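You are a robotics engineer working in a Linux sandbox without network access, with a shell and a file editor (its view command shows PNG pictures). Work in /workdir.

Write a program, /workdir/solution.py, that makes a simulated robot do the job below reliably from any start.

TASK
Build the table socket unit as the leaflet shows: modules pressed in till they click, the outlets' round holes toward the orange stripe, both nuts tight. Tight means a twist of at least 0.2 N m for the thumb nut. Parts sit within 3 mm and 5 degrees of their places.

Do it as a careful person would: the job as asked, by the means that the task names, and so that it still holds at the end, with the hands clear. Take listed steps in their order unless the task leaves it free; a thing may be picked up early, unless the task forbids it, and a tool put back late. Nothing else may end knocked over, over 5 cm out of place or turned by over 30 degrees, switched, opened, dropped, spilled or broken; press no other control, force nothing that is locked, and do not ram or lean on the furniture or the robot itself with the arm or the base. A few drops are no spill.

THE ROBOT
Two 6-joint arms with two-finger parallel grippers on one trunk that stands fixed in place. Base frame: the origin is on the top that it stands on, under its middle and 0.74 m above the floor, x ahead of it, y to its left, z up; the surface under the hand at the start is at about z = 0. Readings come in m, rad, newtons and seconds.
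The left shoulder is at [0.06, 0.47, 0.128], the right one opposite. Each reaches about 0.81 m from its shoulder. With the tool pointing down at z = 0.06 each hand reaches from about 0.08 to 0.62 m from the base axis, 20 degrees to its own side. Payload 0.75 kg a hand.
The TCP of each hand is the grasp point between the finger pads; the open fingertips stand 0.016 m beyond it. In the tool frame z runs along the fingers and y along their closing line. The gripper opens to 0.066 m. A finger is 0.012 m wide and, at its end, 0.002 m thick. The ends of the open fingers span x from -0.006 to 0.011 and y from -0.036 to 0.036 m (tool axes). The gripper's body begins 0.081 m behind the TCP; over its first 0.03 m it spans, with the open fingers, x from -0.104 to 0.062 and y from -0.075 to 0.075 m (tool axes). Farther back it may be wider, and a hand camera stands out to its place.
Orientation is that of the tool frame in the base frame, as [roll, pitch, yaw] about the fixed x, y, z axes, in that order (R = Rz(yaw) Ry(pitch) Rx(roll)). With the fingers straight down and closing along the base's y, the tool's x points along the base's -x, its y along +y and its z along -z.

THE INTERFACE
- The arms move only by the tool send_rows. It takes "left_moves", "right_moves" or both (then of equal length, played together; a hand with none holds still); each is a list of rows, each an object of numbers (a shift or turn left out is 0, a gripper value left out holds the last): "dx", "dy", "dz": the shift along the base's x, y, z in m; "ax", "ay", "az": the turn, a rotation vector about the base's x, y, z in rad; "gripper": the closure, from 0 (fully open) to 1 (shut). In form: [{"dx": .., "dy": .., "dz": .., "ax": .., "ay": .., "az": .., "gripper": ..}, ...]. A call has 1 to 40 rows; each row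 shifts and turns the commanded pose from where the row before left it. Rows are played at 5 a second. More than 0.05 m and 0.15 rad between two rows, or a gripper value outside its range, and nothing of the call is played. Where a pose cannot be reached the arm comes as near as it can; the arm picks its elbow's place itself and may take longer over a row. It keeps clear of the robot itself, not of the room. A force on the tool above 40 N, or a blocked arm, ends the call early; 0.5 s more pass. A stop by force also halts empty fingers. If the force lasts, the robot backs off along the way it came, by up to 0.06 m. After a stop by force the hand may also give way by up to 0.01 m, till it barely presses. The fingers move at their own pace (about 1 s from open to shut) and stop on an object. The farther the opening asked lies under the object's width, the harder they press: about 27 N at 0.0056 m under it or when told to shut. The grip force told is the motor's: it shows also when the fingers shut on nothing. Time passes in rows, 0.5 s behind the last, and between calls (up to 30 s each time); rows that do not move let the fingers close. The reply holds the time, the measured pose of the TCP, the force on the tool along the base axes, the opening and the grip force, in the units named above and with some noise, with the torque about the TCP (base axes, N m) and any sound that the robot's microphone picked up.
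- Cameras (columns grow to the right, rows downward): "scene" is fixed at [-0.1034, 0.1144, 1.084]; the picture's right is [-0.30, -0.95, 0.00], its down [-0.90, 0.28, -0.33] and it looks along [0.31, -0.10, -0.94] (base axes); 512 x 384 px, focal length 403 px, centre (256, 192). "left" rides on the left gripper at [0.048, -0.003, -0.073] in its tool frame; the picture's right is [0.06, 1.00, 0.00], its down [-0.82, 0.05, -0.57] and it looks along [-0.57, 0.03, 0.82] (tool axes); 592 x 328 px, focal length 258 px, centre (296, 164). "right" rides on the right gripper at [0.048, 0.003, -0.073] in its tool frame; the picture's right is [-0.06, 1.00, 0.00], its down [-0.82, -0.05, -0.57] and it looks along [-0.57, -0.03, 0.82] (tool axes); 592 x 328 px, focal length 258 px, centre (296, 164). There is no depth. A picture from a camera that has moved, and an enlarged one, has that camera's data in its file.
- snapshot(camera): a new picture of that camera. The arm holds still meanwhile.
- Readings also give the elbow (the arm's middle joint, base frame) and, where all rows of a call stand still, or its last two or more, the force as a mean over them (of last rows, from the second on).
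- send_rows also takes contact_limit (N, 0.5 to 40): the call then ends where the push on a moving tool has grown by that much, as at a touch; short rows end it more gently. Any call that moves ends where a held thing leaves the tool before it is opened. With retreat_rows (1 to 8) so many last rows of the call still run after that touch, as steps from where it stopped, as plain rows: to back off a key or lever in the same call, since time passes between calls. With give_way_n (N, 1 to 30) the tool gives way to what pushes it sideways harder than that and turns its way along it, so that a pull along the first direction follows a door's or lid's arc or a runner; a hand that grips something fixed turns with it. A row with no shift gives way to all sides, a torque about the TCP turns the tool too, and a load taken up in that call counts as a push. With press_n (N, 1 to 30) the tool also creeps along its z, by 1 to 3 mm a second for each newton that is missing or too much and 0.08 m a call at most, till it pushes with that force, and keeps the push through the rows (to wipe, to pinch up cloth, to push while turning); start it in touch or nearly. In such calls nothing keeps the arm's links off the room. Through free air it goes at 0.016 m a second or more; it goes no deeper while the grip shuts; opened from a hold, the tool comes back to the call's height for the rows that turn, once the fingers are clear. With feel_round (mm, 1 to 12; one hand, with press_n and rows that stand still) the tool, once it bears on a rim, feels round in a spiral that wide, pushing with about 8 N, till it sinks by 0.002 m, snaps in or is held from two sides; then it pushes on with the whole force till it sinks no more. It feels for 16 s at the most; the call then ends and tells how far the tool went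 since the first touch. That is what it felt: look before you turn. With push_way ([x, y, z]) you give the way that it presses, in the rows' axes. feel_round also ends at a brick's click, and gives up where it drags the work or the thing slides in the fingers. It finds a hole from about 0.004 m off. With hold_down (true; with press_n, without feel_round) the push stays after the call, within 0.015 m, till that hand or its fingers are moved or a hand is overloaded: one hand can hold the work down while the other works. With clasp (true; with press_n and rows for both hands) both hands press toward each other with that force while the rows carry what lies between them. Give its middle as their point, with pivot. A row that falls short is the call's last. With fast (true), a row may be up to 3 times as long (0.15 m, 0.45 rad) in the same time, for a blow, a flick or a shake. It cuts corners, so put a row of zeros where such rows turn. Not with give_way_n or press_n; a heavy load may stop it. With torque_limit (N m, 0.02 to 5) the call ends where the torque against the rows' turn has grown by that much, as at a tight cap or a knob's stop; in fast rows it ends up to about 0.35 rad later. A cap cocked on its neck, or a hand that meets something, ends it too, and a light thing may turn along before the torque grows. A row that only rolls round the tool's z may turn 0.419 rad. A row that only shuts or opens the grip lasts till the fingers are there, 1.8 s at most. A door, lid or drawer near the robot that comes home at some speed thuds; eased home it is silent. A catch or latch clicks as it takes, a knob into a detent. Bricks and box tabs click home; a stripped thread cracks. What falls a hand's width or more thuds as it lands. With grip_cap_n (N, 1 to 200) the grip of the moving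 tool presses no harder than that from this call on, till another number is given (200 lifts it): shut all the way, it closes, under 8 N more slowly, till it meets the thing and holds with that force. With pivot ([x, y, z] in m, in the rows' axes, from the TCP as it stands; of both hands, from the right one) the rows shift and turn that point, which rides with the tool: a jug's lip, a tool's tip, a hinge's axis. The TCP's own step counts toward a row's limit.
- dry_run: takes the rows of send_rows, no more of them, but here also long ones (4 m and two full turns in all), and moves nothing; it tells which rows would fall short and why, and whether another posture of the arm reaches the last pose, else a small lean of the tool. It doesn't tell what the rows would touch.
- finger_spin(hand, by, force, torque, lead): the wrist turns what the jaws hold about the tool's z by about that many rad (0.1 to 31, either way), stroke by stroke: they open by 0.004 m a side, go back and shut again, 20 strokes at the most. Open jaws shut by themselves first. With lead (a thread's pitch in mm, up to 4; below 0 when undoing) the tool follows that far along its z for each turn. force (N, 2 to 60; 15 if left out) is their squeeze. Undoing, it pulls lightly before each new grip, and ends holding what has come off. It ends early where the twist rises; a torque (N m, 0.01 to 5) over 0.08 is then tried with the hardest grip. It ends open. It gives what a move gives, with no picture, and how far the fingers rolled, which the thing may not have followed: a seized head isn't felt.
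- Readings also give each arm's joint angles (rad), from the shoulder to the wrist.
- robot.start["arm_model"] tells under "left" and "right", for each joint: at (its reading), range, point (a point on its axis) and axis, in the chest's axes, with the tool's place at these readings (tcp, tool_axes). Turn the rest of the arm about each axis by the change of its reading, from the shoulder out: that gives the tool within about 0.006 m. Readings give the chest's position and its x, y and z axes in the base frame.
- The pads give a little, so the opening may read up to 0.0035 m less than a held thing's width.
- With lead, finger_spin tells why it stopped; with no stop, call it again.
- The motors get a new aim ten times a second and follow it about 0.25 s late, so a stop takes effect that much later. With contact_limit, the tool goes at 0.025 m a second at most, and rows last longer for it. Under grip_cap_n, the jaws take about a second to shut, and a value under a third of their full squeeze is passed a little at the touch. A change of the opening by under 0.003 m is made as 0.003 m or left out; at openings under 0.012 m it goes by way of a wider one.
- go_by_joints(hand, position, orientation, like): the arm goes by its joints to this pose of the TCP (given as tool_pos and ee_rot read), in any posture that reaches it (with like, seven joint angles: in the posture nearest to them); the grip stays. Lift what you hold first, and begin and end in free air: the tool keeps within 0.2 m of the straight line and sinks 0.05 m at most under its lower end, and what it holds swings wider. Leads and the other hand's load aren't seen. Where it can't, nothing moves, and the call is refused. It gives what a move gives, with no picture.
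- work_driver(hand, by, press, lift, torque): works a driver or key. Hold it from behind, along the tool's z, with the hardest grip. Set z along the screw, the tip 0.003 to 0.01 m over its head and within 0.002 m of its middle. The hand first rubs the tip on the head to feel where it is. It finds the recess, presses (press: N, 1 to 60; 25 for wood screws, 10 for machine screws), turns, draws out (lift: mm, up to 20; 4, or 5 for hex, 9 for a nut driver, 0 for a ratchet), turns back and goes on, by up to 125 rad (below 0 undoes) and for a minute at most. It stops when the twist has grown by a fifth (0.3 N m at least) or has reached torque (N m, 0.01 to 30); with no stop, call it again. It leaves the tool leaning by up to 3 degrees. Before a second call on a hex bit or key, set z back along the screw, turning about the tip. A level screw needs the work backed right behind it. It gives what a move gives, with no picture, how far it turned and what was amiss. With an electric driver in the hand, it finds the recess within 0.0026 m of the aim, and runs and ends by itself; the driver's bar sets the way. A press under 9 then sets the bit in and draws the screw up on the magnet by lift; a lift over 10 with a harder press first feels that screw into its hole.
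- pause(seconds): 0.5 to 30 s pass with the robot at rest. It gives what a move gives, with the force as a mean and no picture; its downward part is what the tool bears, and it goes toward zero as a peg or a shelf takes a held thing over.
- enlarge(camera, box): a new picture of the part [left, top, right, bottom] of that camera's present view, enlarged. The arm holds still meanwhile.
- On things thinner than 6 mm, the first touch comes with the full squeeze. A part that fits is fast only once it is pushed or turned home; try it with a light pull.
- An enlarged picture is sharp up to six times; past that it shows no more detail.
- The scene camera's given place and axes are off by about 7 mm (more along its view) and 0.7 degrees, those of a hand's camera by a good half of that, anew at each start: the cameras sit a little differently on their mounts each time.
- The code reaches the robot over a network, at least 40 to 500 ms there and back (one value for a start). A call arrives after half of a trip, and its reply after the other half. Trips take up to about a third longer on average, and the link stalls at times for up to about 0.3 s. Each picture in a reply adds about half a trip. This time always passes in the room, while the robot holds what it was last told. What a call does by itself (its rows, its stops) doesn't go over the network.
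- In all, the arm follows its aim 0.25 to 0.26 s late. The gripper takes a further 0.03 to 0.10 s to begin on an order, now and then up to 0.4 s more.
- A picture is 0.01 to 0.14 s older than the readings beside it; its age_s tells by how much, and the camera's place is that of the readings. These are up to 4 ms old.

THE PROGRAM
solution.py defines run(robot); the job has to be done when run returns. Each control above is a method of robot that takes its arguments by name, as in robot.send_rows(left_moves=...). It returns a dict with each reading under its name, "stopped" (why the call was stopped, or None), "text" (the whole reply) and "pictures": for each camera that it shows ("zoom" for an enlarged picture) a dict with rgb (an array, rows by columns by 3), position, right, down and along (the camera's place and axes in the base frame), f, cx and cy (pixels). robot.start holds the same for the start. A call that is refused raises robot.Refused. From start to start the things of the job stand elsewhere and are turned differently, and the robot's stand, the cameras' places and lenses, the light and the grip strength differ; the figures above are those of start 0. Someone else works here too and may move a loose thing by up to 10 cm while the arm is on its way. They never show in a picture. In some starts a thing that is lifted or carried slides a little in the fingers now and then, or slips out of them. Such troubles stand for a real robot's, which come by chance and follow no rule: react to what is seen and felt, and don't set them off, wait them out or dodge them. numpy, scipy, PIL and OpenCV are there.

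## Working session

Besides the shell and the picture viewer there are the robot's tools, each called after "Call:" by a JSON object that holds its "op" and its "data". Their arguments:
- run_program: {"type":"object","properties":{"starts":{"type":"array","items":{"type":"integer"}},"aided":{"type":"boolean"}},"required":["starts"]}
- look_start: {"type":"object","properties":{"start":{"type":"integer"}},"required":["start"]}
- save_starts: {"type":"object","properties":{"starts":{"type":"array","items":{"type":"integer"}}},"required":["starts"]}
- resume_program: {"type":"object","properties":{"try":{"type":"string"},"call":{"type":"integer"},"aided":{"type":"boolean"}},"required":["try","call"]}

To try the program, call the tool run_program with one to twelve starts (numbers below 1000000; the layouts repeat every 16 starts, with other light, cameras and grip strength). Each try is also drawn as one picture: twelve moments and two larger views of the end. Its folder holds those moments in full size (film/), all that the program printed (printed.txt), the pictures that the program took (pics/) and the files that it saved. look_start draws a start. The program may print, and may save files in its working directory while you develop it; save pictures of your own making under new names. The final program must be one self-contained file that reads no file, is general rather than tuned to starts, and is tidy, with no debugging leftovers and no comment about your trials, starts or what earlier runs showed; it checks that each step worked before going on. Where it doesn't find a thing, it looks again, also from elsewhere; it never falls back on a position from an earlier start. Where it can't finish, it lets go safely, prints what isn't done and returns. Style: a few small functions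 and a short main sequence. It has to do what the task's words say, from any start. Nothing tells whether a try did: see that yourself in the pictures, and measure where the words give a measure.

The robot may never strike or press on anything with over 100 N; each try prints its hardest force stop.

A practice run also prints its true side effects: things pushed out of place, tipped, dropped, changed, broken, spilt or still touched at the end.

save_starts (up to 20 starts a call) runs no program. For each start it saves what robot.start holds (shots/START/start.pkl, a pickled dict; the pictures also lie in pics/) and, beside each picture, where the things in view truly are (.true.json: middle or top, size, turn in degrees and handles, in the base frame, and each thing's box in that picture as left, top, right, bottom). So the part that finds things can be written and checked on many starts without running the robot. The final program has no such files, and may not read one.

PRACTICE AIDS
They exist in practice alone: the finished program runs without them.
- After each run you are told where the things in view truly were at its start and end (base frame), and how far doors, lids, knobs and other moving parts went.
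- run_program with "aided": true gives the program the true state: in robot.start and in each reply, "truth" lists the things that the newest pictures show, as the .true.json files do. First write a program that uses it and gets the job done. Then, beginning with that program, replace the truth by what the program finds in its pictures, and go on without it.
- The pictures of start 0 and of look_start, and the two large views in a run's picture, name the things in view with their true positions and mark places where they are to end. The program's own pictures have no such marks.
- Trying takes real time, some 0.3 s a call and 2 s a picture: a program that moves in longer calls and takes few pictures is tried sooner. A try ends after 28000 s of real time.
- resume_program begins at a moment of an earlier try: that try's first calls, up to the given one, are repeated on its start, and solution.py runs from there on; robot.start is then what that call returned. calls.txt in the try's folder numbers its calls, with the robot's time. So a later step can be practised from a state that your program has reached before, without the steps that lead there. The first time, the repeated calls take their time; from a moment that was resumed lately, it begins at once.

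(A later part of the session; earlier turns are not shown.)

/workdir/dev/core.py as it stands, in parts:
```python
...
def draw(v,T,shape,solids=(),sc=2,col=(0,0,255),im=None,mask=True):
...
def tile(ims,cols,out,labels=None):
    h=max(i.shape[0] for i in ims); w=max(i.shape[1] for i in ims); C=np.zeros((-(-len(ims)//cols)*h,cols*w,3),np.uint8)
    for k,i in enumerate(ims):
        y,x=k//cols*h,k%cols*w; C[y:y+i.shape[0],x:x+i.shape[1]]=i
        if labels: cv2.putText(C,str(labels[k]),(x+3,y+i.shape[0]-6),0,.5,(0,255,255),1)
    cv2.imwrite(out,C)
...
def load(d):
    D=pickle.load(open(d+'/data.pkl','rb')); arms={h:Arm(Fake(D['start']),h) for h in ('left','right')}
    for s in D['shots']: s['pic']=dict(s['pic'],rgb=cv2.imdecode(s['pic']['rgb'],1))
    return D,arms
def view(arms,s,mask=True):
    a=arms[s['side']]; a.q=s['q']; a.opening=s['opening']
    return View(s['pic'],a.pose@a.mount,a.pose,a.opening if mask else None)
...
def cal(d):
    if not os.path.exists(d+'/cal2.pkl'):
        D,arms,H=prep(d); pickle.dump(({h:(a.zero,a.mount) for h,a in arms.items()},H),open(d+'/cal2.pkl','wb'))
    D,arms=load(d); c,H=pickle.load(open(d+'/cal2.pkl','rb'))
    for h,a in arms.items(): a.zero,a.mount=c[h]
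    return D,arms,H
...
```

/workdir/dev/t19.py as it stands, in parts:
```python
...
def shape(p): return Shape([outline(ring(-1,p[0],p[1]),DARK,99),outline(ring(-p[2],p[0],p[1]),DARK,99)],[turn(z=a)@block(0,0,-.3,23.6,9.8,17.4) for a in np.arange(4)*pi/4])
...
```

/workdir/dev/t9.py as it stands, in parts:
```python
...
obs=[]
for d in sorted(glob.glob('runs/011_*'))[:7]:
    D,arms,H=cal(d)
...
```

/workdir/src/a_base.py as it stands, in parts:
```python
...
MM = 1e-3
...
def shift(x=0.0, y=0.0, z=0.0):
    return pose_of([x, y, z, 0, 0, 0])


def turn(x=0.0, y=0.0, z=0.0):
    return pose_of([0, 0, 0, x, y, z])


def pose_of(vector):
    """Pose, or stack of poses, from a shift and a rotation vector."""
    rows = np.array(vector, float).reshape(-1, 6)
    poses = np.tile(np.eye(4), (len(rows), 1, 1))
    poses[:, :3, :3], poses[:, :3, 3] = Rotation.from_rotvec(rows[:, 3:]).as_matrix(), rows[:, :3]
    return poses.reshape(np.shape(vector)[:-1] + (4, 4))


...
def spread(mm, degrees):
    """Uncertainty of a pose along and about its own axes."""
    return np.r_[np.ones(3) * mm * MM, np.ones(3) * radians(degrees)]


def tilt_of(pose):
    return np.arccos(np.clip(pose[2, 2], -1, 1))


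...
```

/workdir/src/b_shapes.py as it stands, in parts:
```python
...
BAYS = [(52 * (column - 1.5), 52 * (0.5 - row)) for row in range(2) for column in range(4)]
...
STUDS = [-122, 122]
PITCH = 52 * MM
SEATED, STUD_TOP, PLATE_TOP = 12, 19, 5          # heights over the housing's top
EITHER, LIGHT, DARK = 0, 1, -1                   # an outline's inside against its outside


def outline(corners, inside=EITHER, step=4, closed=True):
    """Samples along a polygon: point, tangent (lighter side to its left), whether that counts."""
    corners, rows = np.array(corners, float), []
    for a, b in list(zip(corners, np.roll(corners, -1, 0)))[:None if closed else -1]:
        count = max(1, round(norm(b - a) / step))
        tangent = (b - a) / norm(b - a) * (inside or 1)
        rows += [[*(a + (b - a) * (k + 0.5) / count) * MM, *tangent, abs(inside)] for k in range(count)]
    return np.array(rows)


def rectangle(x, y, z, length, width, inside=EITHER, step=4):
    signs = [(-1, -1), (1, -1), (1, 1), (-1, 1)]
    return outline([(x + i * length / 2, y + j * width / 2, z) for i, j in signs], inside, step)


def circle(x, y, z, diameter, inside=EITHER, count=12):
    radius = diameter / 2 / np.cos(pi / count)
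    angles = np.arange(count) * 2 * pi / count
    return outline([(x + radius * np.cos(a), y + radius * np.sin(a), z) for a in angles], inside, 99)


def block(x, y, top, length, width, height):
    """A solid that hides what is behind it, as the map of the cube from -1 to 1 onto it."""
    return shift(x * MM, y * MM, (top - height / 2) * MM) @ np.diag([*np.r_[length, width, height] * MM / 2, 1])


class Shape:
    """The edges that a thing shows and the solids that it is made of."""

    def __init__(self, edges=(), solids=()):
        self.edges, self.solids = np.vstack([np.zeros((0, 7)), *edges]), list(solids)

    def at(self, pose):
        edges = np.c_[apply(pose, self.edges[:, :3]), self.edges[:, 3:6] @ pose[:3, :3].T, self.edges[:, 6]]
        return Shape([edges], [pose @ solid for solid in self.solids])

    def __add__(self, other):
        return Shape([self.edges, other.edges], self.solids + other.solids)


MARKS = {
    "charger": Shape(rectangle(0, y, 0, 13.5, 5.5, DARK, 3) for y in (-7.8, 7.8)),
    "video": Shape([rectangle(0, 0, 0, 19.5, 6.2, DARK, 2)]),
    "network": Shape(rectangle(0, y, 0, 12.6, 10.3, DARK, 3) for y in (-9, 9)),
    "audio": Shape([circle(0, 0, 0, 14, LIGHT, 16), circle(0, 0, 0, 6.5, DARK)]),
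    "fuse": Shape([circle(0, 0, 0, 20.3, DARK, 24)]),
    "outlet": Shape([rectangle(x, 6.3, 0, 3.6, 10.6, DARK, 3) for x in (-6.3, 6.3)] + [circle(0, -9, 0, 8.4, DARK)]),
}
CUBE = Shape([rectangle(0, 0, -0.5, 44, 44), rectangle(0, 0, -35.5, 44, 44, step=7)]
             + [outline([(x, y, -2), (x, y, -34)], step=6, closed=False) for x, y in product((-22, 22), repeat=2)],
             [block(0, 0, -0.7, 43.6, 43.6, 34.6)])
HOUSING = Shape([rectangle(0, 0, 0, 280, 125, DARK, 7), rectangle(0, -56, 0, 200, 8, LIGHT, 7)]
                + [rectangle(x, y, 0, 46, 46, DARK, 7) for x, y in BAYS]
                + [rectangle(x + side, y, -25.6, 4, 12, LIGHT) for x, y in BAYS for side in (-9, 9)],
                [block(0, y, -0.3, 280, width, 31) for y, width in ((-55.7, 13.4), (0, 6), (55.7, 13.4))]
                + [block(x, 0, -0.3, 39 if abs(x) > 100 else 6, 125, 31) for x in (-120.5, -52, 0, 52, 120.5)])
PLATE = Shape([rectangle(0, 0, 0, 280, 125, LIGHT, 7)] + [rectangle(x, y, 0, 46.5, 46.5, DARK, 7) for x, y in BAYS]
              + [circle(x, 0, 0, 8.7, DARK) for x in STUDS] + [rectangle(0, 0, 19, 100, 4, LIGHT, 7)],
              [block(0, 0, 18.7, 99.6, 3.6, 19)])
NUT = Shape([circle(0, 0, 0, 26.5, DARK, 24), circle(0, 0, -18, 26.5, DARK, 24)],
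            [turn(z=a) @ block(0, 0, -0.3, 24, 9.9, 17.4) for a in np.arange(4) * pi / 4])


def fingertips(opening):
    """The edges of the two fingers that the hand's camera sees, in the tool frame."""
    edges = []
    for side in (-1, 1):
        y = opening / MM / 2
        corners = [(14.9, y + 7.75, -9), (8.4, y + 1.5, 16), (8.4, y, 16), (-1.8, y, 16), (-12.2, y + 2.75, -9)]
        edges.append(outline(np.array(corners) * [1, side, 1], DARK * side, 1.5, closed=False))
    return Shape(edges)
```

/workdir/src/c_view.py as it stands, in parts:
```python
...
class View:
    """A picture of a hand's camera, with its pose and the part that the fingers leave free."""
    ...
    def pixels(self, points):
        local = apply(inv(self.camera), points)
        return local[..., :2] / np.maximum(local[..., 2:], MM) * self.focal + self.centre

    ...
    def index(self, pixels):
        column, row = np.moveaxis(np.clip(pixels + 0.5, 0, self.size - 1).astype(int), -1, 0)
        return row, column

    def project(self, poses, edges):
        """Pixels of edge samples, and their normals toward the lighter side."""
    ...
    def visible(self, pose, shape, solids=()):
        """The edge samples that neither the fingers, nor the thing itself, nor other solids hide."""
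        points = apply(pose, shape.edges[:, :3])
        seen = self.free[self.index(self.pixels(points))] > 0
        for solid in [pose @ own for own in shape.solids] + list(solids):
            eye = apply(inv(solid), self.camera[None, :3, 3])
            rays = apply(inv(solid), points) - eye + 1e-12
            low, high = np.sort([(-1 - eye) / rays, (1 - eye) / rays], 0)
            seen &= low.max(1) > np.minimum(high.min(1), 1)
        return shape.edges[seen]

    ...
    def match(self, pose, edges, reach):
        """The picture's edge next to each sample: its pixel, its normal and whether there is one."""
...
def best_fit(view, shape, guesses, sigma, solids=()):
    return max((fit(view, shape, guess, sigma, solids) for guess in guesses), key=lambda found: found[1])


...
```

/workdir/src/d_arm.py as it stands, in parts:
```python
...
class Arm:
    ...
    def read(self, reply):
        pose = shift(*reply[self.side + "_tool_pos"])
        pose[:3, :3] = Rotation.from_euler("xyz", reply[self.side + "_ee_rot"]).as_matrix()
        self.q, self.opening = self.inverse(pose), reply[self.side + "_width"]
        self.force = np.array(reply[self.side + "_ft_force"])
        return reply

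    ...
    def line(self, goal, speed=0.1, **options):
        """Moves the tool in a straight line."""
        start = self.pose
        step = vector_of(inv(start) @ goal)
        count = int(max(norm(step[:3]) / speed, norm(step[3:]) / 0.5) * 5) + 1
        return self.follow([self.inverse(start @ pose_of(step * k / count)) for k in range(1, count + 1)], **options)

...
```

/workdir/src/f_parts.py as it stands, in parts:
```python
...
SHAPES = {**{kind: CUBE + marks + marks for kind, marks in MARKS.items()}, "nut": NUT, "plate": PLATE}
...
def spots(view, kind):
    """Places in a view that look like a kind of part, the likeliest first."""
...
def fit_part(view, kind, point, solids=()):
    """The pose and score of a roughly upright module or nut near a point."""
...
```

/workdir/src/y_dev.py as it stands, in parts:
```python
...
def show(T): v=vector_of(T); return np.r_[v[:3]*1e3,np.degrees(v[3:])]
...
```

View /tmp/a.png

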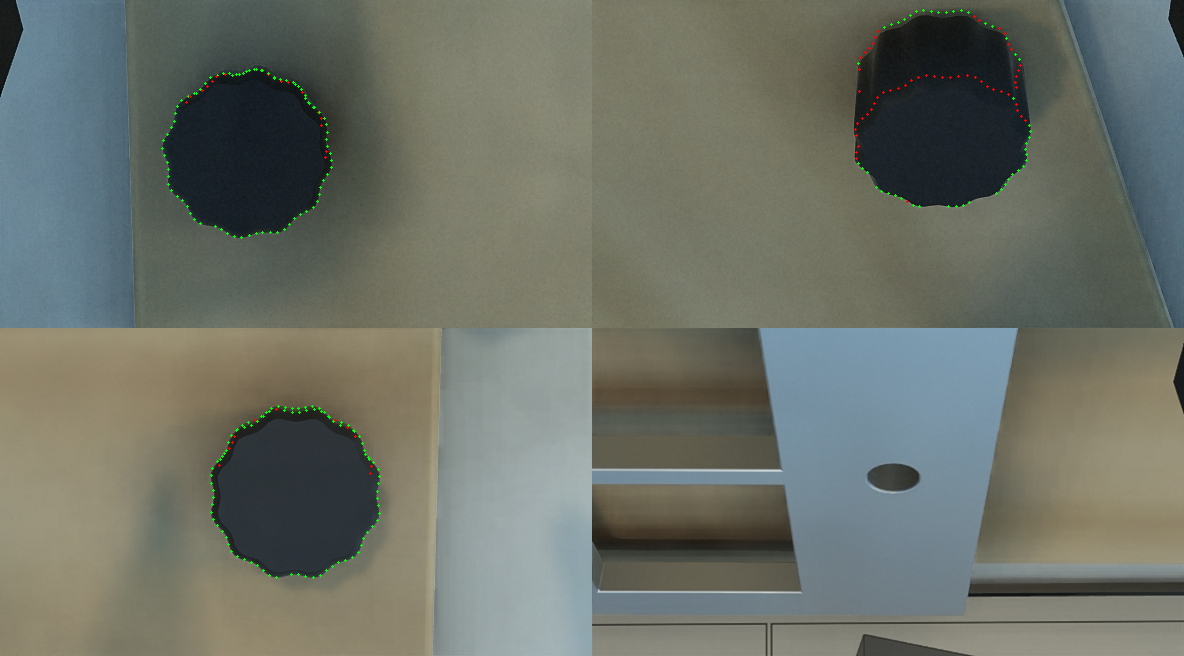

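```bash
cd /workdir; python - <<'EOF'
import re
p='src/b_shapes.py'; s=open(p).read()
s=s.replace('''SEATED, STUD_TOP, PLATE_TOP = 12, 19, 5          # heights over the housing's top
EITHER, LIGHT, DARK = 0, 1, -1                   # an outline's inside against its outside
''','''SEATED, STUD_TOP, PLATE_TOP = 12, 19, 7           # heights over the housing's top
EITHER, LIGHT, DARK = 0, 1, -1                    # an outline's inside against its outside
SHADOW = -2                                       # dark, and seen only where it is the silhouette
''')
s=s.replace("tangent = (b - a) / norm(b - a) * (inside or 1)","tangent = (b - a) / norm(b - a) * np.sign(inside or 1)")
s=s.replace('''def circle(x, y, z, diameter, inside=EITHER, count=12):
    radius = diameter / 2 / np.cos(pi / count)
    angles = np.arange(count) * 2 * pi / count
    return outline([(x + radius * np.cos(a), y + radius * np.sin(a), z) for a in angles], inside, 99)
''','''def circle(x, y, z, diameter, inside=EITHER, count=12, lobes=0.0):
    angles = np.arange(count) * 2 * pi / count
    radii = diameter / 2 / np.cos(pi / count) + lobes * np.cos(12 * angles)
    return outline([(x + r * np.cos(a), y + r * np.sin(a), z) for r, a in zip(radii, angles)], inside, 99)
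''')
a=s.index('MARKS = {'); b=s.index('HOUSING = ')
s=s[:a]+'''MARKS = {
    "charger": Shape(rectangle(0, y, 0, 13.7, 5.65, DARK, 3) for y in (-8, 8)),
    "video": Shape([rectangle(0, 0, 0, 19.6, 6.1, DARK, 2)]),
    "network": Shape(rectangle(0, y, 0, 12.8, 10.4, DARK, 3) for y in (-9.2, 9.2)),
    "audio": Shape([circle(0, 0, 0, 13.7, LIGHT, 16), circle(0, 0, 0, 6.4, DARK)]),
    "fuse": Shape([circle(0, 0, 0, 20.7, DARK, 24)]),
    "outlet": Shape([rectangle(x, 6.4, 0, 3.9, 11, DARK, 3) for x in (-6.4, 6.4)] + [circle(0, -9.2, 0, 8.6, DARK)]),
}
CUBE = Shape([rectangle(0, 0, -1.1, 45, 45), rectangle(0, 0, -35, 45, 45, step=7)]
             + [outline([(x, y, -2), (x, y, -34)], step=6, closed=False) for x, y in product((-22.1, 22.1), repeat=2)],
             [block(0, 0, -1.2, 44, 44, 33.6)])
'''+s[b:]
a=s.index('PLATE = Shape'); b=s.index('def fingertips')
s=s[:a]+'''PLATE = Shape([rectangle(0, 0, 0, 280, 125, LIGHT, 7)] + [rectangle(x, y, 0, 46.5, 46.5, DARK, 7) for x, y in BAYS]
              + [circle(x, 0, 0, 8.7, DARK) for x in STUDS] + [rectangle(0, 0, 19, 100, 4, LIGHT, 7)],
              [block(0, 0, 18.7, 99.6, 3.6, 19), *ribs(7)])
NUT = Shape([circle(0, 0, z, 25.9, SHADOW, 72, lobes=0.42) for z in (-1, -17.5)],
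            [turn(z=a) @ block(0, 0, -1, 23.6, 9.8, 16.5) for a in np.arange(4) * pi / 4])


'''+s[b:]
s=s.replace(''',
                [block(0, y, -0.3, 280, width, 31) for y, width in ((-55.7, 13.4), (0, 6), (55.7, 13.4))]
                + [block(x, 0, -0.3, 39 if abs(x) > 100 else 6, 125, 31) for x in (-120.5, -52, 0, 52, 120.5)])''',''', ribs(31))''')
s=s.replace('''class Shape:''','''def ribs(height):
    """The solids round the eight bays or windows."""
    return ([block(0, y, -0.3, 280, 13.4 if y else 6, height) for y in (-55.7, 0, 55.7)]
            + [block(x, 0, -0.3, 39 if abs(x) > 100 else 6, 125, height) for x in (-120.5, -52, 0, 52, 120.5)])


class Shape:''')
open(p,'w').write(s)
p='src/c_view.py'; s=open(p).read()
s=s.replace('''        for solid in [pose @ own for own in shape.solids] + list(solids):
''','''        depths = np.where(shape.edges[:, 6] == -SHADOW, np.inf, 1)
        for solid, depth in [(pose @ own, depths) for own in shape.solids] + [(solid, 1) for solid in solids]:
''').replace("np.minimum(high.min(1), 1)\n","np.minimum(high.min(1), depth)\n")
open(p,'w').write(s)
EOF
cat > dev/t20.py <<'EOF'
exec(open('/workdir/dev/core.py').read())
Z=pickle.load(open('runs/018_start33/geo.pkl','rb'))[0]
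N=[z for z in Z if z['tag'][0]=='nut']
ims=[]
for z in N[:3]:
    b=View(z['base'],z['camera'],z['tool'],None)
    p=min(spots(b,'nut'),key=lambda p:norm(p-z['pose'][:3,3]))
    T,s=fit_part(b,'nut',p); print('base',show(T),s)
    v=View(z['pic'],z['camera'],z['tool'],None)
    for k in range(2):
        T2,s=best_fit(v,NUT,[T]*3,spread([1.5,1.5,3],[5,5,8])); print('  zoom',show(T2),s)
    ims.append(draw(v,T2,NUT,sc=1,mask=False))
tile(ims,2,'/tmp/a.png')
EOF
python dev/t20.py; ls runs/011_start32; cat dev/t12.py | head -40
```

```text
base [ 466.39 -199.84   28.19    3.01   -2.13   -7.56] 0.8882783882783882
  zoom [ 466.43 -199.82   28.85    3.06   -1.32   -7.4 ] 0.7627118644067796
  zoom [ 466.43 -199.82   28.85    3.05   -1.27   -7.4 ] 0.7627118644067796
base [ 465.41 -200.44   25.13   -0.54   -1.51   -6.52] 0.8314855875831485
  zoom [ 466.42 -200.37   25.35   -0.22    4.17   -9.78] 0.6475583864118896
  zoom [ 466.41 -200.36   25.35   -0.27    4.14   -9.79] 0.6369426751592356
base [341.6  368.59  25.32  -0.34  -1.58  14.75] 0.9057301293900185
  zoom [341.72 368.58  25.73   0.11  -0.63  14.87] 0.8079847908745247
  zoom [341.72 368.58  25.73  -0.01  -0.63  14.88] 0.7984790874524714
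cal.pkl
cal2.pkl
calls.txt
data.pkl
film
film.png
pics
printed.txt
solution.py
exec(open('/workdir/dev/core.py').read())
st0=pickle.load(open('shots/1/start.pkl','rb'))
arms={s:Arm(Fake(st0),s) for s in('left','right')}
for st in (1,8,33):
  for side in ('left','right'):
    D=[d for d in pickle.load(open(f'runs/013_start{st}/hyst.pkl','rb')) if d['side']==side]
    for p in range(3):
        P=[(a,b) for a,b in zip(D,D[1:]) if b['tag']==('move',p)]
        dq=np.array([b['q']-a['q'] for a,b in P])*1e3; lag=np.array([b['cmd']-b['q'] for a,b in P])*1e3; dc=np.array([b['cmd']-a['cmd'] for a,b in P])*1e3
        out=[];R=np.full(dq.shape,np.nan)
        for j in range(6):
            m=abs(dq[:,j])>2.5; X=np.c_[np.ones(m.sum()),np.sign(dq[m,j])]; c=np.linalg.lstsq(X,lag[m,j],rcond=None)[0]; r=lag[m,j]-X@c; R[m,j]=r
            x=R[:,j]; ok=~np.isnan(x[1:]+x[:-1]); ac=np.corrcoef(x[1:][ok],x[:-1][ok])[0,1]
            out.append(f'{c[0]:5.1f} h{c[1]:4.1f} s{r.std():3.1f} a{ac:4.1f}')
        print(st,side[0],p,' | '.join(out))
        if st==1 and side=='left':
            C=np.ma.corrcoef(np.ma.masked_invalid(np.c_[R,dc]).T)[:6]; print(np.round(C.filled(0),1))
```

```bash
cd /workdir; python - <<'EOF'
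import pickle
D=pickle.load(open('runs/011_start32/data.pkl','rb')); print(D.keys()); print([(s['side'],s.get('tag')) for s in D['shots']]); print(D['shots'][-1].keys())
EOF
cat dev/t11.py | head -30
```

```text
dict_keys(['start', 'shots', 'truth'])
[('left', 'survey'), ('right', 'survey'), ('left', 'survey'), ('left', 'survey'), ('left', 'survey'), ('left', 'calib'), ('left', 'calib'), ('left', 'calib'), ('left', 'calib'), ('left', 'calib'), ('left', 'face plate'), ('left', 'outlet module'), ('left', 'outlet module'), ('left', 'video module'), ('left', 'network module'), ('left', 'thumb nut'), ('right', 'survey'), ('right', 'survey'), ('right', 'survey'), ('right', 'calib'), ('right', 'calib'), ('right', 'calib'), ('right', 'calib'), ('right', 'calib'), ('right', 'face plate'), ('right', 'fuse module'), ('right', 'outlet module'), ('right', 'charger module'), ('right', 'audio module'), ('right', 'thumb nut')]
dict_keys(['tag', 'side', 'q', 'opening', 'pic', 'truth'])
exec(open('/workdir/dev/core.py').read())
# plot dq vs (cmd-q) for joints
def panel(xs,ys,cols,xr,yr,title,W=400,H=240):
    im=np.full((H,W,3),255,np.uint8)
    f=lambda x,y:(int((x-xr[0])/(xr[1]-xr[0])*W),int(H-(y-yr[0])/(yr[1]-yr[0])*H))
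    for g in np.arange(-40,41,5):
        cv2.line(im,f(g,yr[0]),f(g,yr[1]),(225,225,225) if g else (120,120,120)); cv2.line(im,f(xr[0],g),f(xr[1],g),(225,225,225) if g else (120,120,120))
    for x,y,c in zip(xs,ys,cols): cv2.circle(im,f(x,y),2,c,-1)
    cv2.putText(im,title,(4,14),0,.45,(0,0,0)); cv2.rectangle(im,(0,0),(W-1,H-1),(0,0,0)); return im
ims=[]
for j in (1,2,0,4):
  for st,side in ((1,'left'),(8,'left'),(33,'right')):
    D=[d for d in pickle.load(open(f'runs/013_start{st}/hyst.pkl','rb')) if d['side']==side]
    xs,ys,cs=[],[],[]
    for a,b in zip(D,D[1:]):
        if b['tag'][0]=='base': continue
        xs.append((b['q']-a['q'])[j]*1e3); ys.append((b['cmd']-b['q'])[j]*1e3); cs.append([(255,0,0),(0,160,0),(0,0,255)][b['tag'][1]])
    ims.append(panel(xs,ys,cs,(-35,35),(-30,30) if j in(1,2) else (-12,12),f'j{j} start{st} {side}: lag vs dq'))
tile(ims,3,'/tmp/a.png')
```

```bash
cd /workdir; cat > dev/t21.py <<'EOF'
exec(open('/workdir/dev/core.py').read())
import time
for d in sorted(glob.glob('runs/011_*')):
    D,arms,H=cal(d); out=[]
    for s in D['shots']:
        kind=s['tag'].replace(' module','').replace('thumb ','')
        if kind not in SHAPES: continue
        t=s['truth']; v=view(arms,s); P=spots(v,kind)
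        if not P: out.append(kind+' none'); continue
        p=min(P,key=lambda p:norm(p[:2]-t['centre'][:2])); T,sc=fit_part(v,kind,p)
        c=(T@shift(z=-.009 if kind=='nut' else -.018))[:3,3]
        out.append(f"{kind[:3]} s{sc:.2f} t{np.degrees(tilt_of(T)):.0f}/{t['tilt']} z{(c[2]-t['centre'][2])*1e3:+.0f}")
    print(d[-2:],' | '.join(out))
EOF
time python dev/t21.py
```

```text
Traceback (most recent call last):
  File "/workdir/dev/t21.py", line 10, in <module>
    p=min(P,key=lambda p:norm(p[:2]-t['centre'][:2])); T,sc=fit_part(v,kind,p)
  File "/workdir/dev/t21.py", line 10, in <lambda>
    p=min(P,key=lambda p:norm(p[:2]-t['centre'][:2])); T,sc=fit_part(v,kind,p)
                                    ~^^^^^^^^^^
TypeError: list indices must be integers or slices, not str

real	0m0.733s
user	0m0.684s
sys	0m0.069s
```

```bash
cd /workdir; python - <<'EOF'
import re
s=open('dev/t21.py').read()
s=s.replace("t=s['truth']; v=view(arms,s); P=spots(v,kind)","v=view(arms,s); P=spots(v,kind); tip=(v.tool@shift(z=.075))[:3,3]; t=min((t for t in s['truth'] if t['name']==s['tag']),key=lambda t:norm(tip-t['centre']))")
open('dev/t21.py','w').write(s)
EOF
time python dev/t21.py
```

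```text
32 out s0.93 t1/0 z-3 | out s0.93 t16/16 z-4 | vid s0.89 t0/0 z-4 | net s0.92 t1/0 z-4 | nut s0.86 t22/28 z-1 | fus s0.88 t2/0 z-4 | out s0.90 t1/0 z-3 | cha s0.88 t21/23 z-4 | aud s0.93 t1/0 z-3 | nut s0.89 t6/0 z+1
33 out s0.94 t0/0 z-2 | out s0.93 t1/0 z-3 | vid s0.85 t18/19 z-5 | net s0.89 t1/0 z-2 | nut s0.90 t5/0 z+0 | fus s0.90 t1/0 z-1 | out s0.91 t0/0 z-0 | cha s0.85 t1/0 z+0 | aud s0.82 t1/0 z-1 | nut s0.89 t5/0 z+3
35 out s0.94 t0/0 z-4 | out s0.91 t0/0 z-3 | vid s0.84 t0/0 z-3 | net s0.78 t3/0 z-5 | nut s0.65 t18/29 z+5 | fus s0.91 t0/0 z-4 | out s0.93 t1/0 z-5 | cha s0.93 t16/17 z-4 | aud s0.87 t2/0 z-5 | nut s0.85 t7/0 z-2
36 out s0.89 t16/16 z-3 | out s0.93 t0/0 z-2 | vid s0.93 t1/0 z-2 | net s0.89 t2/0 z-4 | nut s0.90 t7/0 z+1 | fus s0.91 t17/16 z-3 | out s0.90 t1/0 z-3 | cha s0.93 t1/0 z-2 | aud s0.92 t17/17 z-2 | nut s0.86 t8/0 z+0
38 out s0.95 t1/0 z-3 | out s0.87 t0/0 z-4 | vid s0.88 t0/0 z-4 | net s0.87 t1/0 z-4 | nut s0.91 t10/0 z+2 | fus s0.87 t0/0 z-5 | out s0.36 t5/0 z+7 | cha s0.91 t0/0 z-5 | aud s0.88 t0/0 z-4 | nut s0.90 t6/0 z-0
39 out s0.88 t1/0 z-2 | out s0.94 t1/0 z-0 | vid s0.94 t13/13 z-0 | net s0.89 t3/0 z-1 | nut s0.89 t4/0 z+4 | fus s0.94 t5/0 z+0 | out s0.88 t1/0 z+1 | cha s0.91 t1/0 z-0 | aud s0.87 t1/0 z+1 | nut s0.85 t11/0 z+5
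41 out s0.94 t1/0 z-1 | out s0.93 t1/0 z-1 | vid s0.93 t16/16 z-3 | net s0.92 t1/0 z-2 | nut s0.91 t5/0 z+2 | fus s0.92 t16/16 z-1 | out s0.89 t0/0 z-0 | cha s0.93 t1/0 z-1 | aud s0.91 t1/0 z+0 | nut s0.83 t3/26 z+5
45 out s0.94 t1/0 z-4 | out s0.93 t14/15 z-3 | vid s0.85 t1/0 z-3 | net s0.94 t1/0 z-4 | nut s0.91 t5/0 z+1 | fus s0.94 t1/0 z-3 | out s0.91 t0/0 z-3 | cha s0.89 t13/14 z-4 | aud s0.86 t1/0 z-3 | nut s0.90 t5/0 z+0
real	0m28.662s
user	0m27.341s
sys	0m1.021s
```

```bash
cd /workdir; cat > dev/t22.py <<'EOF'
exec(open('/workdir/dev/core.py').read())
data=[]
for d in sorted(glob.glob('runs/011_*')):
    D,arms,H=cal(d); offs={'left':[],'right':[]}
    for s in D['shots']:
        kind=s['tag'].replace(' module','').replace('thumb ','')
        if kind not in SHAPES: continue
        v=view(arms,s); P=spots(v,kind); tip=(v.tool@shift(z=.075))[:3,3]; t=min((t for t in s['truth'] if t['name']==s['tag']),key=lambda t:norm(tip-t['centre']))
        p=min(P,key=lambda p:norm(p[:2]-t['centre'][:2])); T,sc=fit_part(v,kind,p)
        c=(T@shift(z=-.009 if kind=='nut' else -.018))[:3,3]
        if kind!='nut': offs[s['side']].append(c[2]-t['centre'][2])
        else: data.append((dict(pic=s['pic'],camera=v.camera,tool=v.tool,opening=s['opening']),T,t,np.median(offs[s['side']])))
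pickle.dump(data,open('dev/nuts.pkl','wb'))
EOF
python dev/t22.py; cat > dev/t23.py <<'EOF'
exec(open('/workdir/dev/core.py').read())
data=pickle.load(open('dev/nuts.pkl','rb')); V=[View(d['pic'],d['camera'],d['tool'],d['opening']) for d,*_ in data]
# joint fit of shape with tilt fixed 0 and z fixed
def shp(p): return Shape([circle(0,0,p[2],p[0],SHADOW,72,lobes=p[1]),circle(0,0,p[3],p[4],SHADOW,72,lobes=p[1])],NUT.solids)
res=[];ims=[]
for v,(d,T,t,off) in zip(V,data):
    if t['tilt']: continue
    c=T@shift(z=-.009); ray=c[:3,3]-v.camera[:3,3]; c=v.camera[:3,3]+ray*(t['centre'][2]+off-v.camera[2,3])/ray[2]
    G=shift(*c)@turn(z=np.arctan2(T[1,0],T[0,0]))@shift(z=.009); x=np.r_[0,0,0,26.4,.42,-1,-17.5]
    def mk(x): return G@pose_of([x[0]*MM,x[1]*MM,0,0,0,x[2]*.02]),shp([x[3],x[4],x[5],x[6],x[3]])
    for reach in (4,3,2,2):
        P,S=mk(x); e=v.visible(P,S); idx=[np.where((S.edges==r).all(1))[0][0] for r in e]; px,n,ok=v.match(P,e,reach)
        def f(y): P,S=mk(y); return ((v.project(P,S.edges[idx])[0]-px)*n).sum(1)[ok]
        r=least_squares(f,x,loss='soft_l1',f_scale=.3); x=r.x
    print(x,round(r.fun.std(),2),np.degrees(np.arccos(-ray[2]/norm(ray))).round(),norm(ray).round(3)); res.append(x)
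    im=draw(v,*mk(x),sc=4,mask=False); u=(v.pixels(c[None])[0]*4).astype(int); ims.append(im[max(0,u[1]-150):u[1]+150,u[0]-150:u[0]+150])
print(np.median(res,0)); tile(ims[:8],4,'/tmp/a.png')
EOF
python dev/t23.py
```

```text
[  54.56    7.32   -0.3    62.43    0.45 -194.96 -202.92] 0.71 16.0 0.16
[-10.09   7.17  -0.14  19.84   0.18  39.16  38.8 ] 0.39 16.0 0.171
[  81.62   17.04    0.38   78.43    0.68 -299.18 -304.23] 0.71 15.0 0.17
[  90.07  -13.11    0.36   91.01    1.11 -368.45 -370.49] 0.61 14.0 0.157
[ 112.77  -22.55   -0.21   94.58    0.93 -392.97 -408.78] 0.7 16.0 0.167
[ 102.61   37.17   -0.07   94.3     0.96 -390.66 -398.62] 0.67 15.0 0.166
[-5.3   4.59 -0.76 22.49  0.32 21.85 21.8 ] 0.2 16.0 0.173
[-9.2  -9.68 -0.14 19.45  0.21 43.46 43.37] 0.27 16.0 0.176
[  0.41  -0.64   0.34  28.6    0.21  -6.94 -12.51] 0.83 16.0 0.167
[ 0.87  1.19  2.14 27.63  0.29 -8.29 -9.31] 0.36 17.0 0.166
[  37.48 -219.47   -0.41  140.72    1.21 -676.68 -716.79] 0.72 18.0 0.175
[  328.91  -243.19     0.28   252.99     1.43 -1406.3  -1434.08] 0.79 16.0 0.182
[-11.86  -3.7   -0.13  19.84   0.14  36.97  35.78] 0.3 17.0 0.161
[  37.48   -0.64   -0.13   62.43    0.45 -194.96 -202.92]
```

View /tmp/a.png

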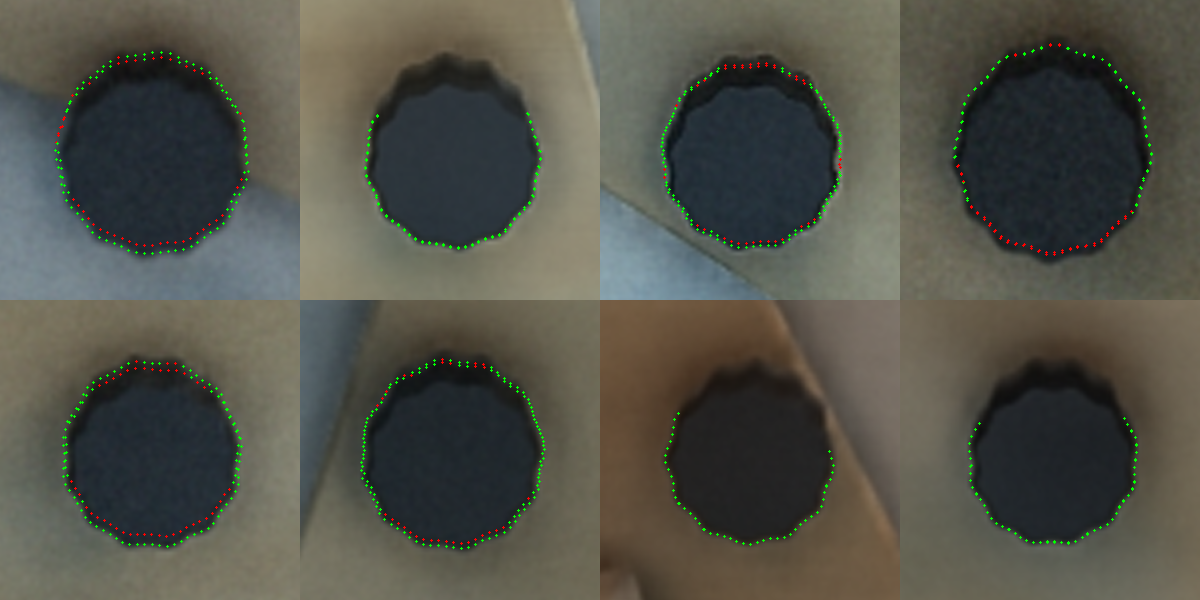

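```bash
cd /workdir; python - <<'EOF'
s=open('dev/t23.py').read()
s=s.replace("def shp(p): return Shape([circle(0,0,p[2],p[0],SHADOW,72,lobes=p[1]),circle(0,0,p[3],p[4],SHADOW,72,lobes=p[1])],NUT.solids)","def shp(p): return Shape([circle(0,0,-1,p[0],SHADOW,72,lobes=p[1]),circle(0,0,p[3],p[4],SHADOW,72,lobes=p[1]),circle(0,0,0,p[2],LIGHT,72,lobes=p[1])],NUT.solids)")
s=s.replace("26.4,.42,-1,-17.5","26.4,.42,24.2,-17.5")
open('dev/t23.py','w').write(s)
EOF
python dev/t23.py
```

```text
[-0.48 -0.06  0.01 26.63  0.32 23.14 -8.73] 0.42 16.0 0.16
[ -0.32   0.26  -0.27  26.37   0.35  23.2  -11.95] 0.25 16.0 0.171
[ -0.43  -0.09   0.04  26.7    0.38  23.32 -10.46] 0.38 15.0 0.17
[-0.5   0.12  0.76 26.29  0.33 23.03 -3.82] 0.33 14.0 0.157
[-0.43  0.14  0.07 26.42  0.37 22.98 -8.03] 0.34 16.0 0.167
[-0.52 -0.26  0.07 26.3   0.32 22.98 -3.36] 0.22 15.0 0.166
[-0.44  0.32 -0.25 26.43  0.33 22.93 -2.66] 0.34 16.0 0.173
[-0.41 -0.39  0.33 26.69  0.28 23.13 -5.33] 0.32 16.0 0.176
[ -0.2    0.28  -0.22  26.7    0.38  23.55 -12.92] 0.31 16.0 0.167
[-0.61 -0.32  2.44 26.22  0.36 23.06 -1.12] 0.24 17.0 0.166
[-0.1   0.55  0.42 26.74  0.33 23.17 -9.96] 0.39 18.0 0.175
[ -0.36   0.36  -0.25  26.69   0.29  23.16 -10.96] 0.39 16.0 0.182
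[ -0.5   -0.15  -0.16  26.61   0.29  23.17 -10.65] 0.41 17.0 0.161
[-0.43  0.12  0.04 26.61  0.33 23.14 -8.73]
```

View /tmp/a.png

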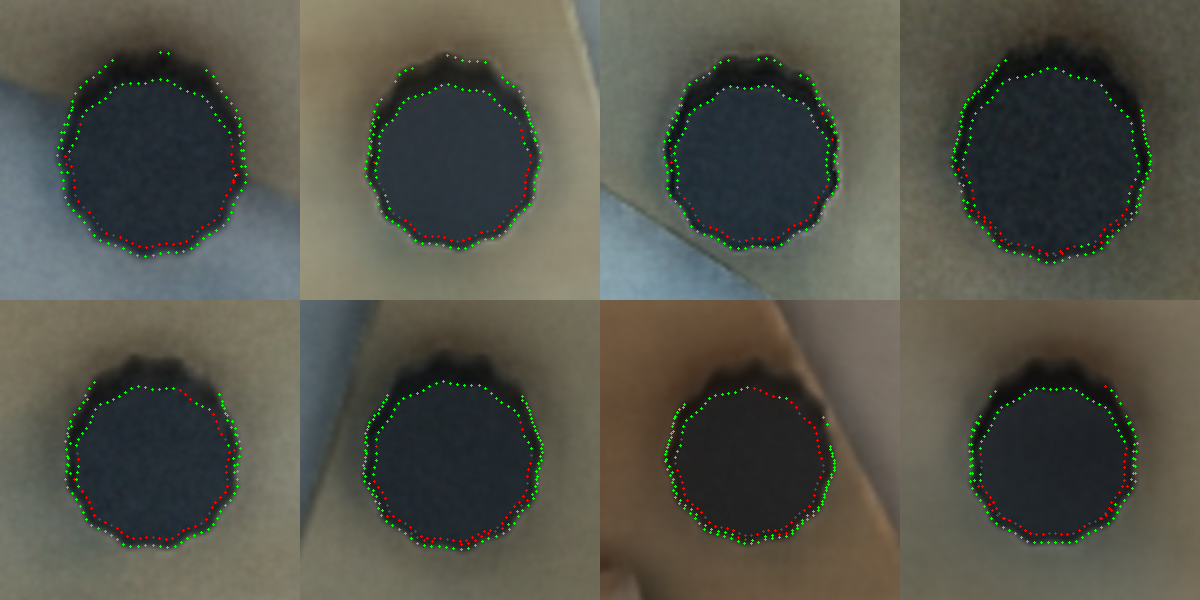

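```bash
cd /workdir; cat > dev/t24.py <<'EOF'
exec(open('/workdir/dev/core.py').read())
Z=pickle.load(open('runs/018_start33/geo.pkl','rb'))[0]
N=[z for z in Z if z['tag'][0]=='nut'][:3]
V=[View(z['pic'],z['camera'],z['tool'],None) for z in N]
G=[shift(.4664,-.1999,.0255)@turn(z=radians(-7.4)),shift(.4664,-.2,.0255)@turn(z=radians(-7.4)),shift(.3417,.3686,.0235)@turn(z=radians(14.9))]
def shp(p): return Shape([circle(0,0,p[0],26.5,SHADOW,72,lobes=p[1]),circle(0,0,p[2],p[3],SHADOW,72,lobes=p[1]),circle(0,0,0,p[4],LIGHT,72,lobes=p[1])],[turn(z=a)@block(0,0,-2,23,9.5,14) for a in np.arange(4)*pi/4])
x=np.r_[-1.7,.4,-16.3,25.5,23.1,np.zeros(12)]
def P(x,k): y=x[5+4*k:9+4*k]; return G[k]@pose_of([*y[:3]*MM,0,0,y[3]*.02])
for k in range(3):
    T,s=best_fit(V[k],shp(x),[G[k]]*3,spread([2,2,2],[.1,.1,2])); G[k]=T
for reach in (8,6,4,3,3):
    S=shp(x); M=[]
    for k,v in enumerate(V):
        e=v.visible(P(x,k),S); idx=[np.where((S.edges==r).all(1))[0][0] for r in e]; M.append((idx,*v.match(P(x,k),e,reach)))
    def f(y): S=shp(y); return np.concatenate([((v.project(P(y,k),S.edges[idx])[0]-px)*n).sum(1)[ok] for k,(v,(idx,px,n,ok)) in enumerate(zip(V,M))])
    r=least_squares(f,x,loss='cauchy',f_scale=.5); x=r.x; print(x[:5],r.fun.std())
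ims=[]
for k,v in enumerate(V):
    print(show(P(x,k))); v.rgb=np.uint8(np.clip(cv2.GaussianBlur(v.rgb,(0,0),.8)*3.,0,255)); im=draw(v,P(x,k),shp(x),sc=2,mask=False); u=(v.pixels(P(x,k)[None,:3,3]-[0,0,.008])[0]*2).astype(int); ims.append(im[max(0,u[1]-230):u[1]+230,u[0]-220:u[0]+220])
tile(ims,3,'/tmp/a.png')
EOF
python dev/t24.py
```

```text
[ -1.78   0.44 -16.57  26.4   24.04] 1.5293633445374295
[ -1.98   0.44 -16.81  26.34  24.  ] 1.3595361400749888
[ -2.05   0.44 -16.97  26.31  23.98] 1.040312573614454
[ -2.03   0.44 -17.03  26.31  23.98] 0.8114295279617069
[ -2.05   0.44 -17.03  26.33  23.98] 0.7945466559277949
[ 466.67 -199.16   26.59    0.04   -0.08   -7.51]
[ 466.26 -198.83   27.48   -0.08   -0.04   -7.32]
[342.19 368.59  23.38   0.07  -0.02  14.92]
```

View /tmp/a.png

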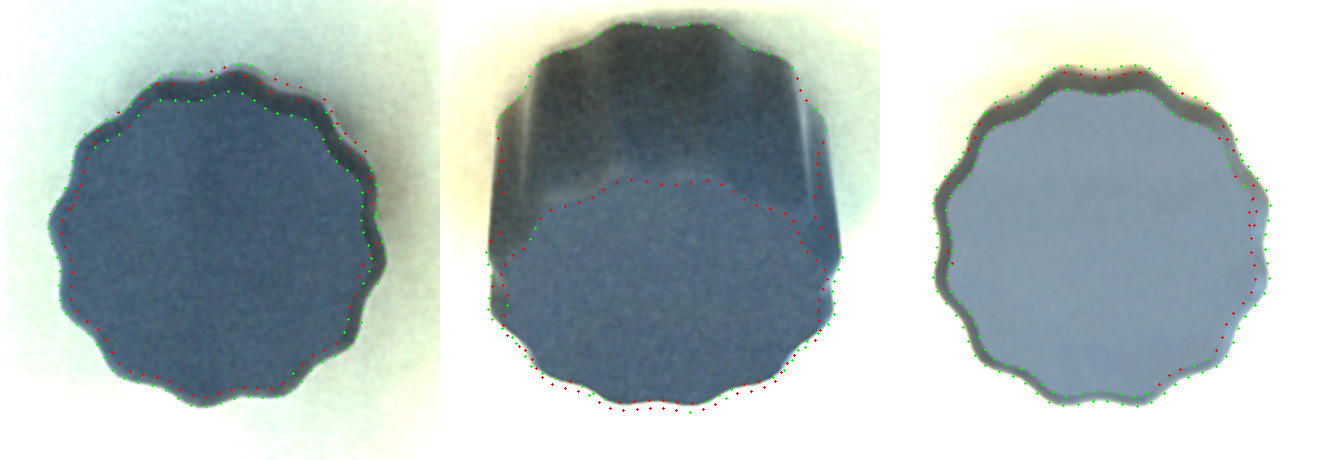

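```bash
cd /workdir; cat > dev/t25.py <<'EOF'
exec(open('/workdir/dev/core.py').read())
data=pickle.load(open('dev/nuts.pkl','rb')); V=[View(d['pic'],d['camera'],d['tool'],d['opening']) for d,*_ in data]
sol=[turn(z=a)@block(0,0,-2.2,23.6,9.8,14.6) for a in np.arange(4)*pi/4]
for name,S in dict(noface=Shape([circle(0,0,-2.2,26.5,SHADOW,72,.42),circle(0,0,-17,26.3,SHADOW,72,.42)],sol),
  face=Shape([circle(0,0,-2.2,26.5,SHADOW,72,.42),circle(0,0,-17,26.3,SHADOW,72,.42),circle(0,0,0,23.6,LIGHT,24)],sol),
  face48=Shape([circle(0,0,-2.2,26.5,SHADOW,72,.42),circle(0,0,-16,26.3,SHADOW,72,.42),circle(0,0,0,23.6,LIGHT,48,.42)],sol)).items():
    out=[]
    for v,(d,T,t,off) in zip(V,data):
        G=shift(*T[:3,3])@turn(z=np.arctan2(T[1,0],T[0,0]))
        T,s=best_fit(v,S,[G@turn(z=a) for a in (0,.17,.35)]*2,spread([3,3,4],[12,12,8]))
        out.append(f"s{s:.2f} t{np.degrees(tilt_of(T)):.0f}/{t['tilt']} z{((T@shift(z=-.009))[2,3]-t['centre'][2]-off)*1e3:+.0f}")
    print(name,' | '.join(out))
EOF
python dev/t25.py
```

```text
noface s0.70 t17/28 z+7 | s0.85 t7/0 z+3 | s0.86 t7/0 z+3 | s0.84 t5/0 z+3 | s0.70 t18/29 z+7 | s0.86 t7/0 z+1 | s0.85 t7/0 z+2 | s0.86 t8/0 z+1 | s0.88 t10/0 z+3 | s0.86 t9/0 z+5 | s0.90 t3/0 z+2 | s0.84 t11/0 z+2 | s0.88 t5/0 z+2 | s0.90 t10/26 z+2 | s0.87 t6/0 z+4 | s0.86 t5/0 z+1
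face s0.56 t17/28 z+7 | s0.77 t3/0 z+0 | s0.81 t2/0 z-0 | s0.81 t2/0 z+1 | s0.57 t18/29 z+7 | s0.76 t3/0 z-1 | s0.76 t3/0 z-1 | s0.77 t4/0 z-1 | s0.72 t8/0 z+2 | s0.77 t3/0 z+0 | s0.83 t2/0 z+2 | s0.75 t5/0 z-2 | s0.80 t3/0 z+1 | s0.76 t19/26 z+1 | s0.80 t3/0 z+1 | s0.79 t3/0 z+0
face48 s0.49 t17/28 z+7 | s0.72 t2/0 z+0 | s0.75 t2/0 z-0 | s0.77 t2/0 z+1 | s0.47 t18/29 z+7 | s0.75 t3/0 z-1 | s0.69 t2/0 z-1 | s0.72 t3/0 z-2 | s0.66 t4/0 z-1 | s0.73 t2/0 z+0 | s0.78 t2/0 z+2 | s0.73 t4/0 z-2 | s0.74 t2/0 z+1 | s0.71 t20/26 z+3 | s0.75 t2/0 z+1 | s0.73 t2/0 z+1
```

```bash
cd /workdir; cat runs/01[5678]*/replies.txt | grep -vE '^(##|left_|right_|clock|chest|$)' | sed -E 's/-?[0-9]+(\.[0-9]+)?/N/g' | sort | uniq -c | sort -rn | cut -c1-330 | head -30
```

```text
    300 left joints allow a turn about the tool's z of: [N, N]
    288 taken
    266 right joints allow a turn about the tool's z of: [N, N]
    117 stops so far: N, the hardest at N N
     20 N times; it has an f, cx and cy of its own
      9 the right tool went since the first touch: [N, N, N]
      9 heard: snap
      8 stopped in row N (right hand): the force on the tool changed by as much as was asked; the commanded pose now lies on the row's line, as far along as the tool got
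      8 stopped in row N (right hand): it sank and bears again, or is held from two sides; the commanded pose is now the measured one
      7 the left tool went since the first touch: [N, N, N]
      6 stopped in row N (left hand): the force on the tool changed by as much as was asked; the commanded pose now lies on the row's line, as far along as the tool got
      6 stopped in row N (left hand): it sank and bears again, or is held from two sides; the commanded pose is now the measured one
      2 stopped in row N (right hand): the force on the tool passed its limit at N N (the readings are from after the stop); the commanded pose is now the measured one
      2 stopped in row N (left hand): the held thing left the tool; the commanded pose is now the measured one
      2 left hand out of reach, approached as far as the arm can: row N (row N: the arm would meet the robot's body; short by N m and N rad)
```

```bash
cd /workdir; cat > dev/t26.py <<'EOF'
exec(open('/workdir/dev/core.py').read())
import json
im=np.full((620,1200,3),255,np.uint8)
f=lambda x,y:(int(600-y*1000),int(620-x*1000))
for g in np.arange(-.5,.6,.1): cv2.line(im,f(0,g),f(.6,g),(220,220,220)); cv2.line(im,f(g,-.6),f(g,.6),(220,220,220))
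for s in range(16):
    T=json.load(open(glob.glob(f'/workdir/shots/{s}/pics/*scene.true.json')[0])); T=T if isinstance(T,list) else T['things']
    for t in T:
        x,y,z=t['centre']
        if 'module' in t['name'] or 'nut' in t['name']:
            c=(0,0,255) if t['tilt']>2 else (0,160,0) if t['foot_top_z'][0]>.005 else (255,0,0)
            cv2.circle(im,f(x,y),3 if 'nut' in t['name'] else 6,c,-1); cv2.putText(im,str(s),f(x,y-.007),0,.35,(0,0,0))
        elif 'housing' in t['name'] or 'plate' in t['name']:
            a=radians(t['yaw']); d=.14*np.array([np.cos(a),np.sin(a)]); cv2.line(im,f(x-d[0],y-d[1]),f(x+d[0],y+d[1]),(0,0,0) if 'hous' in t['name'] else (200,0,200))
cv2.imwrite('/tmp/a.png',im)
EOF
python dev/t26.py
```

```text
(no output)
```

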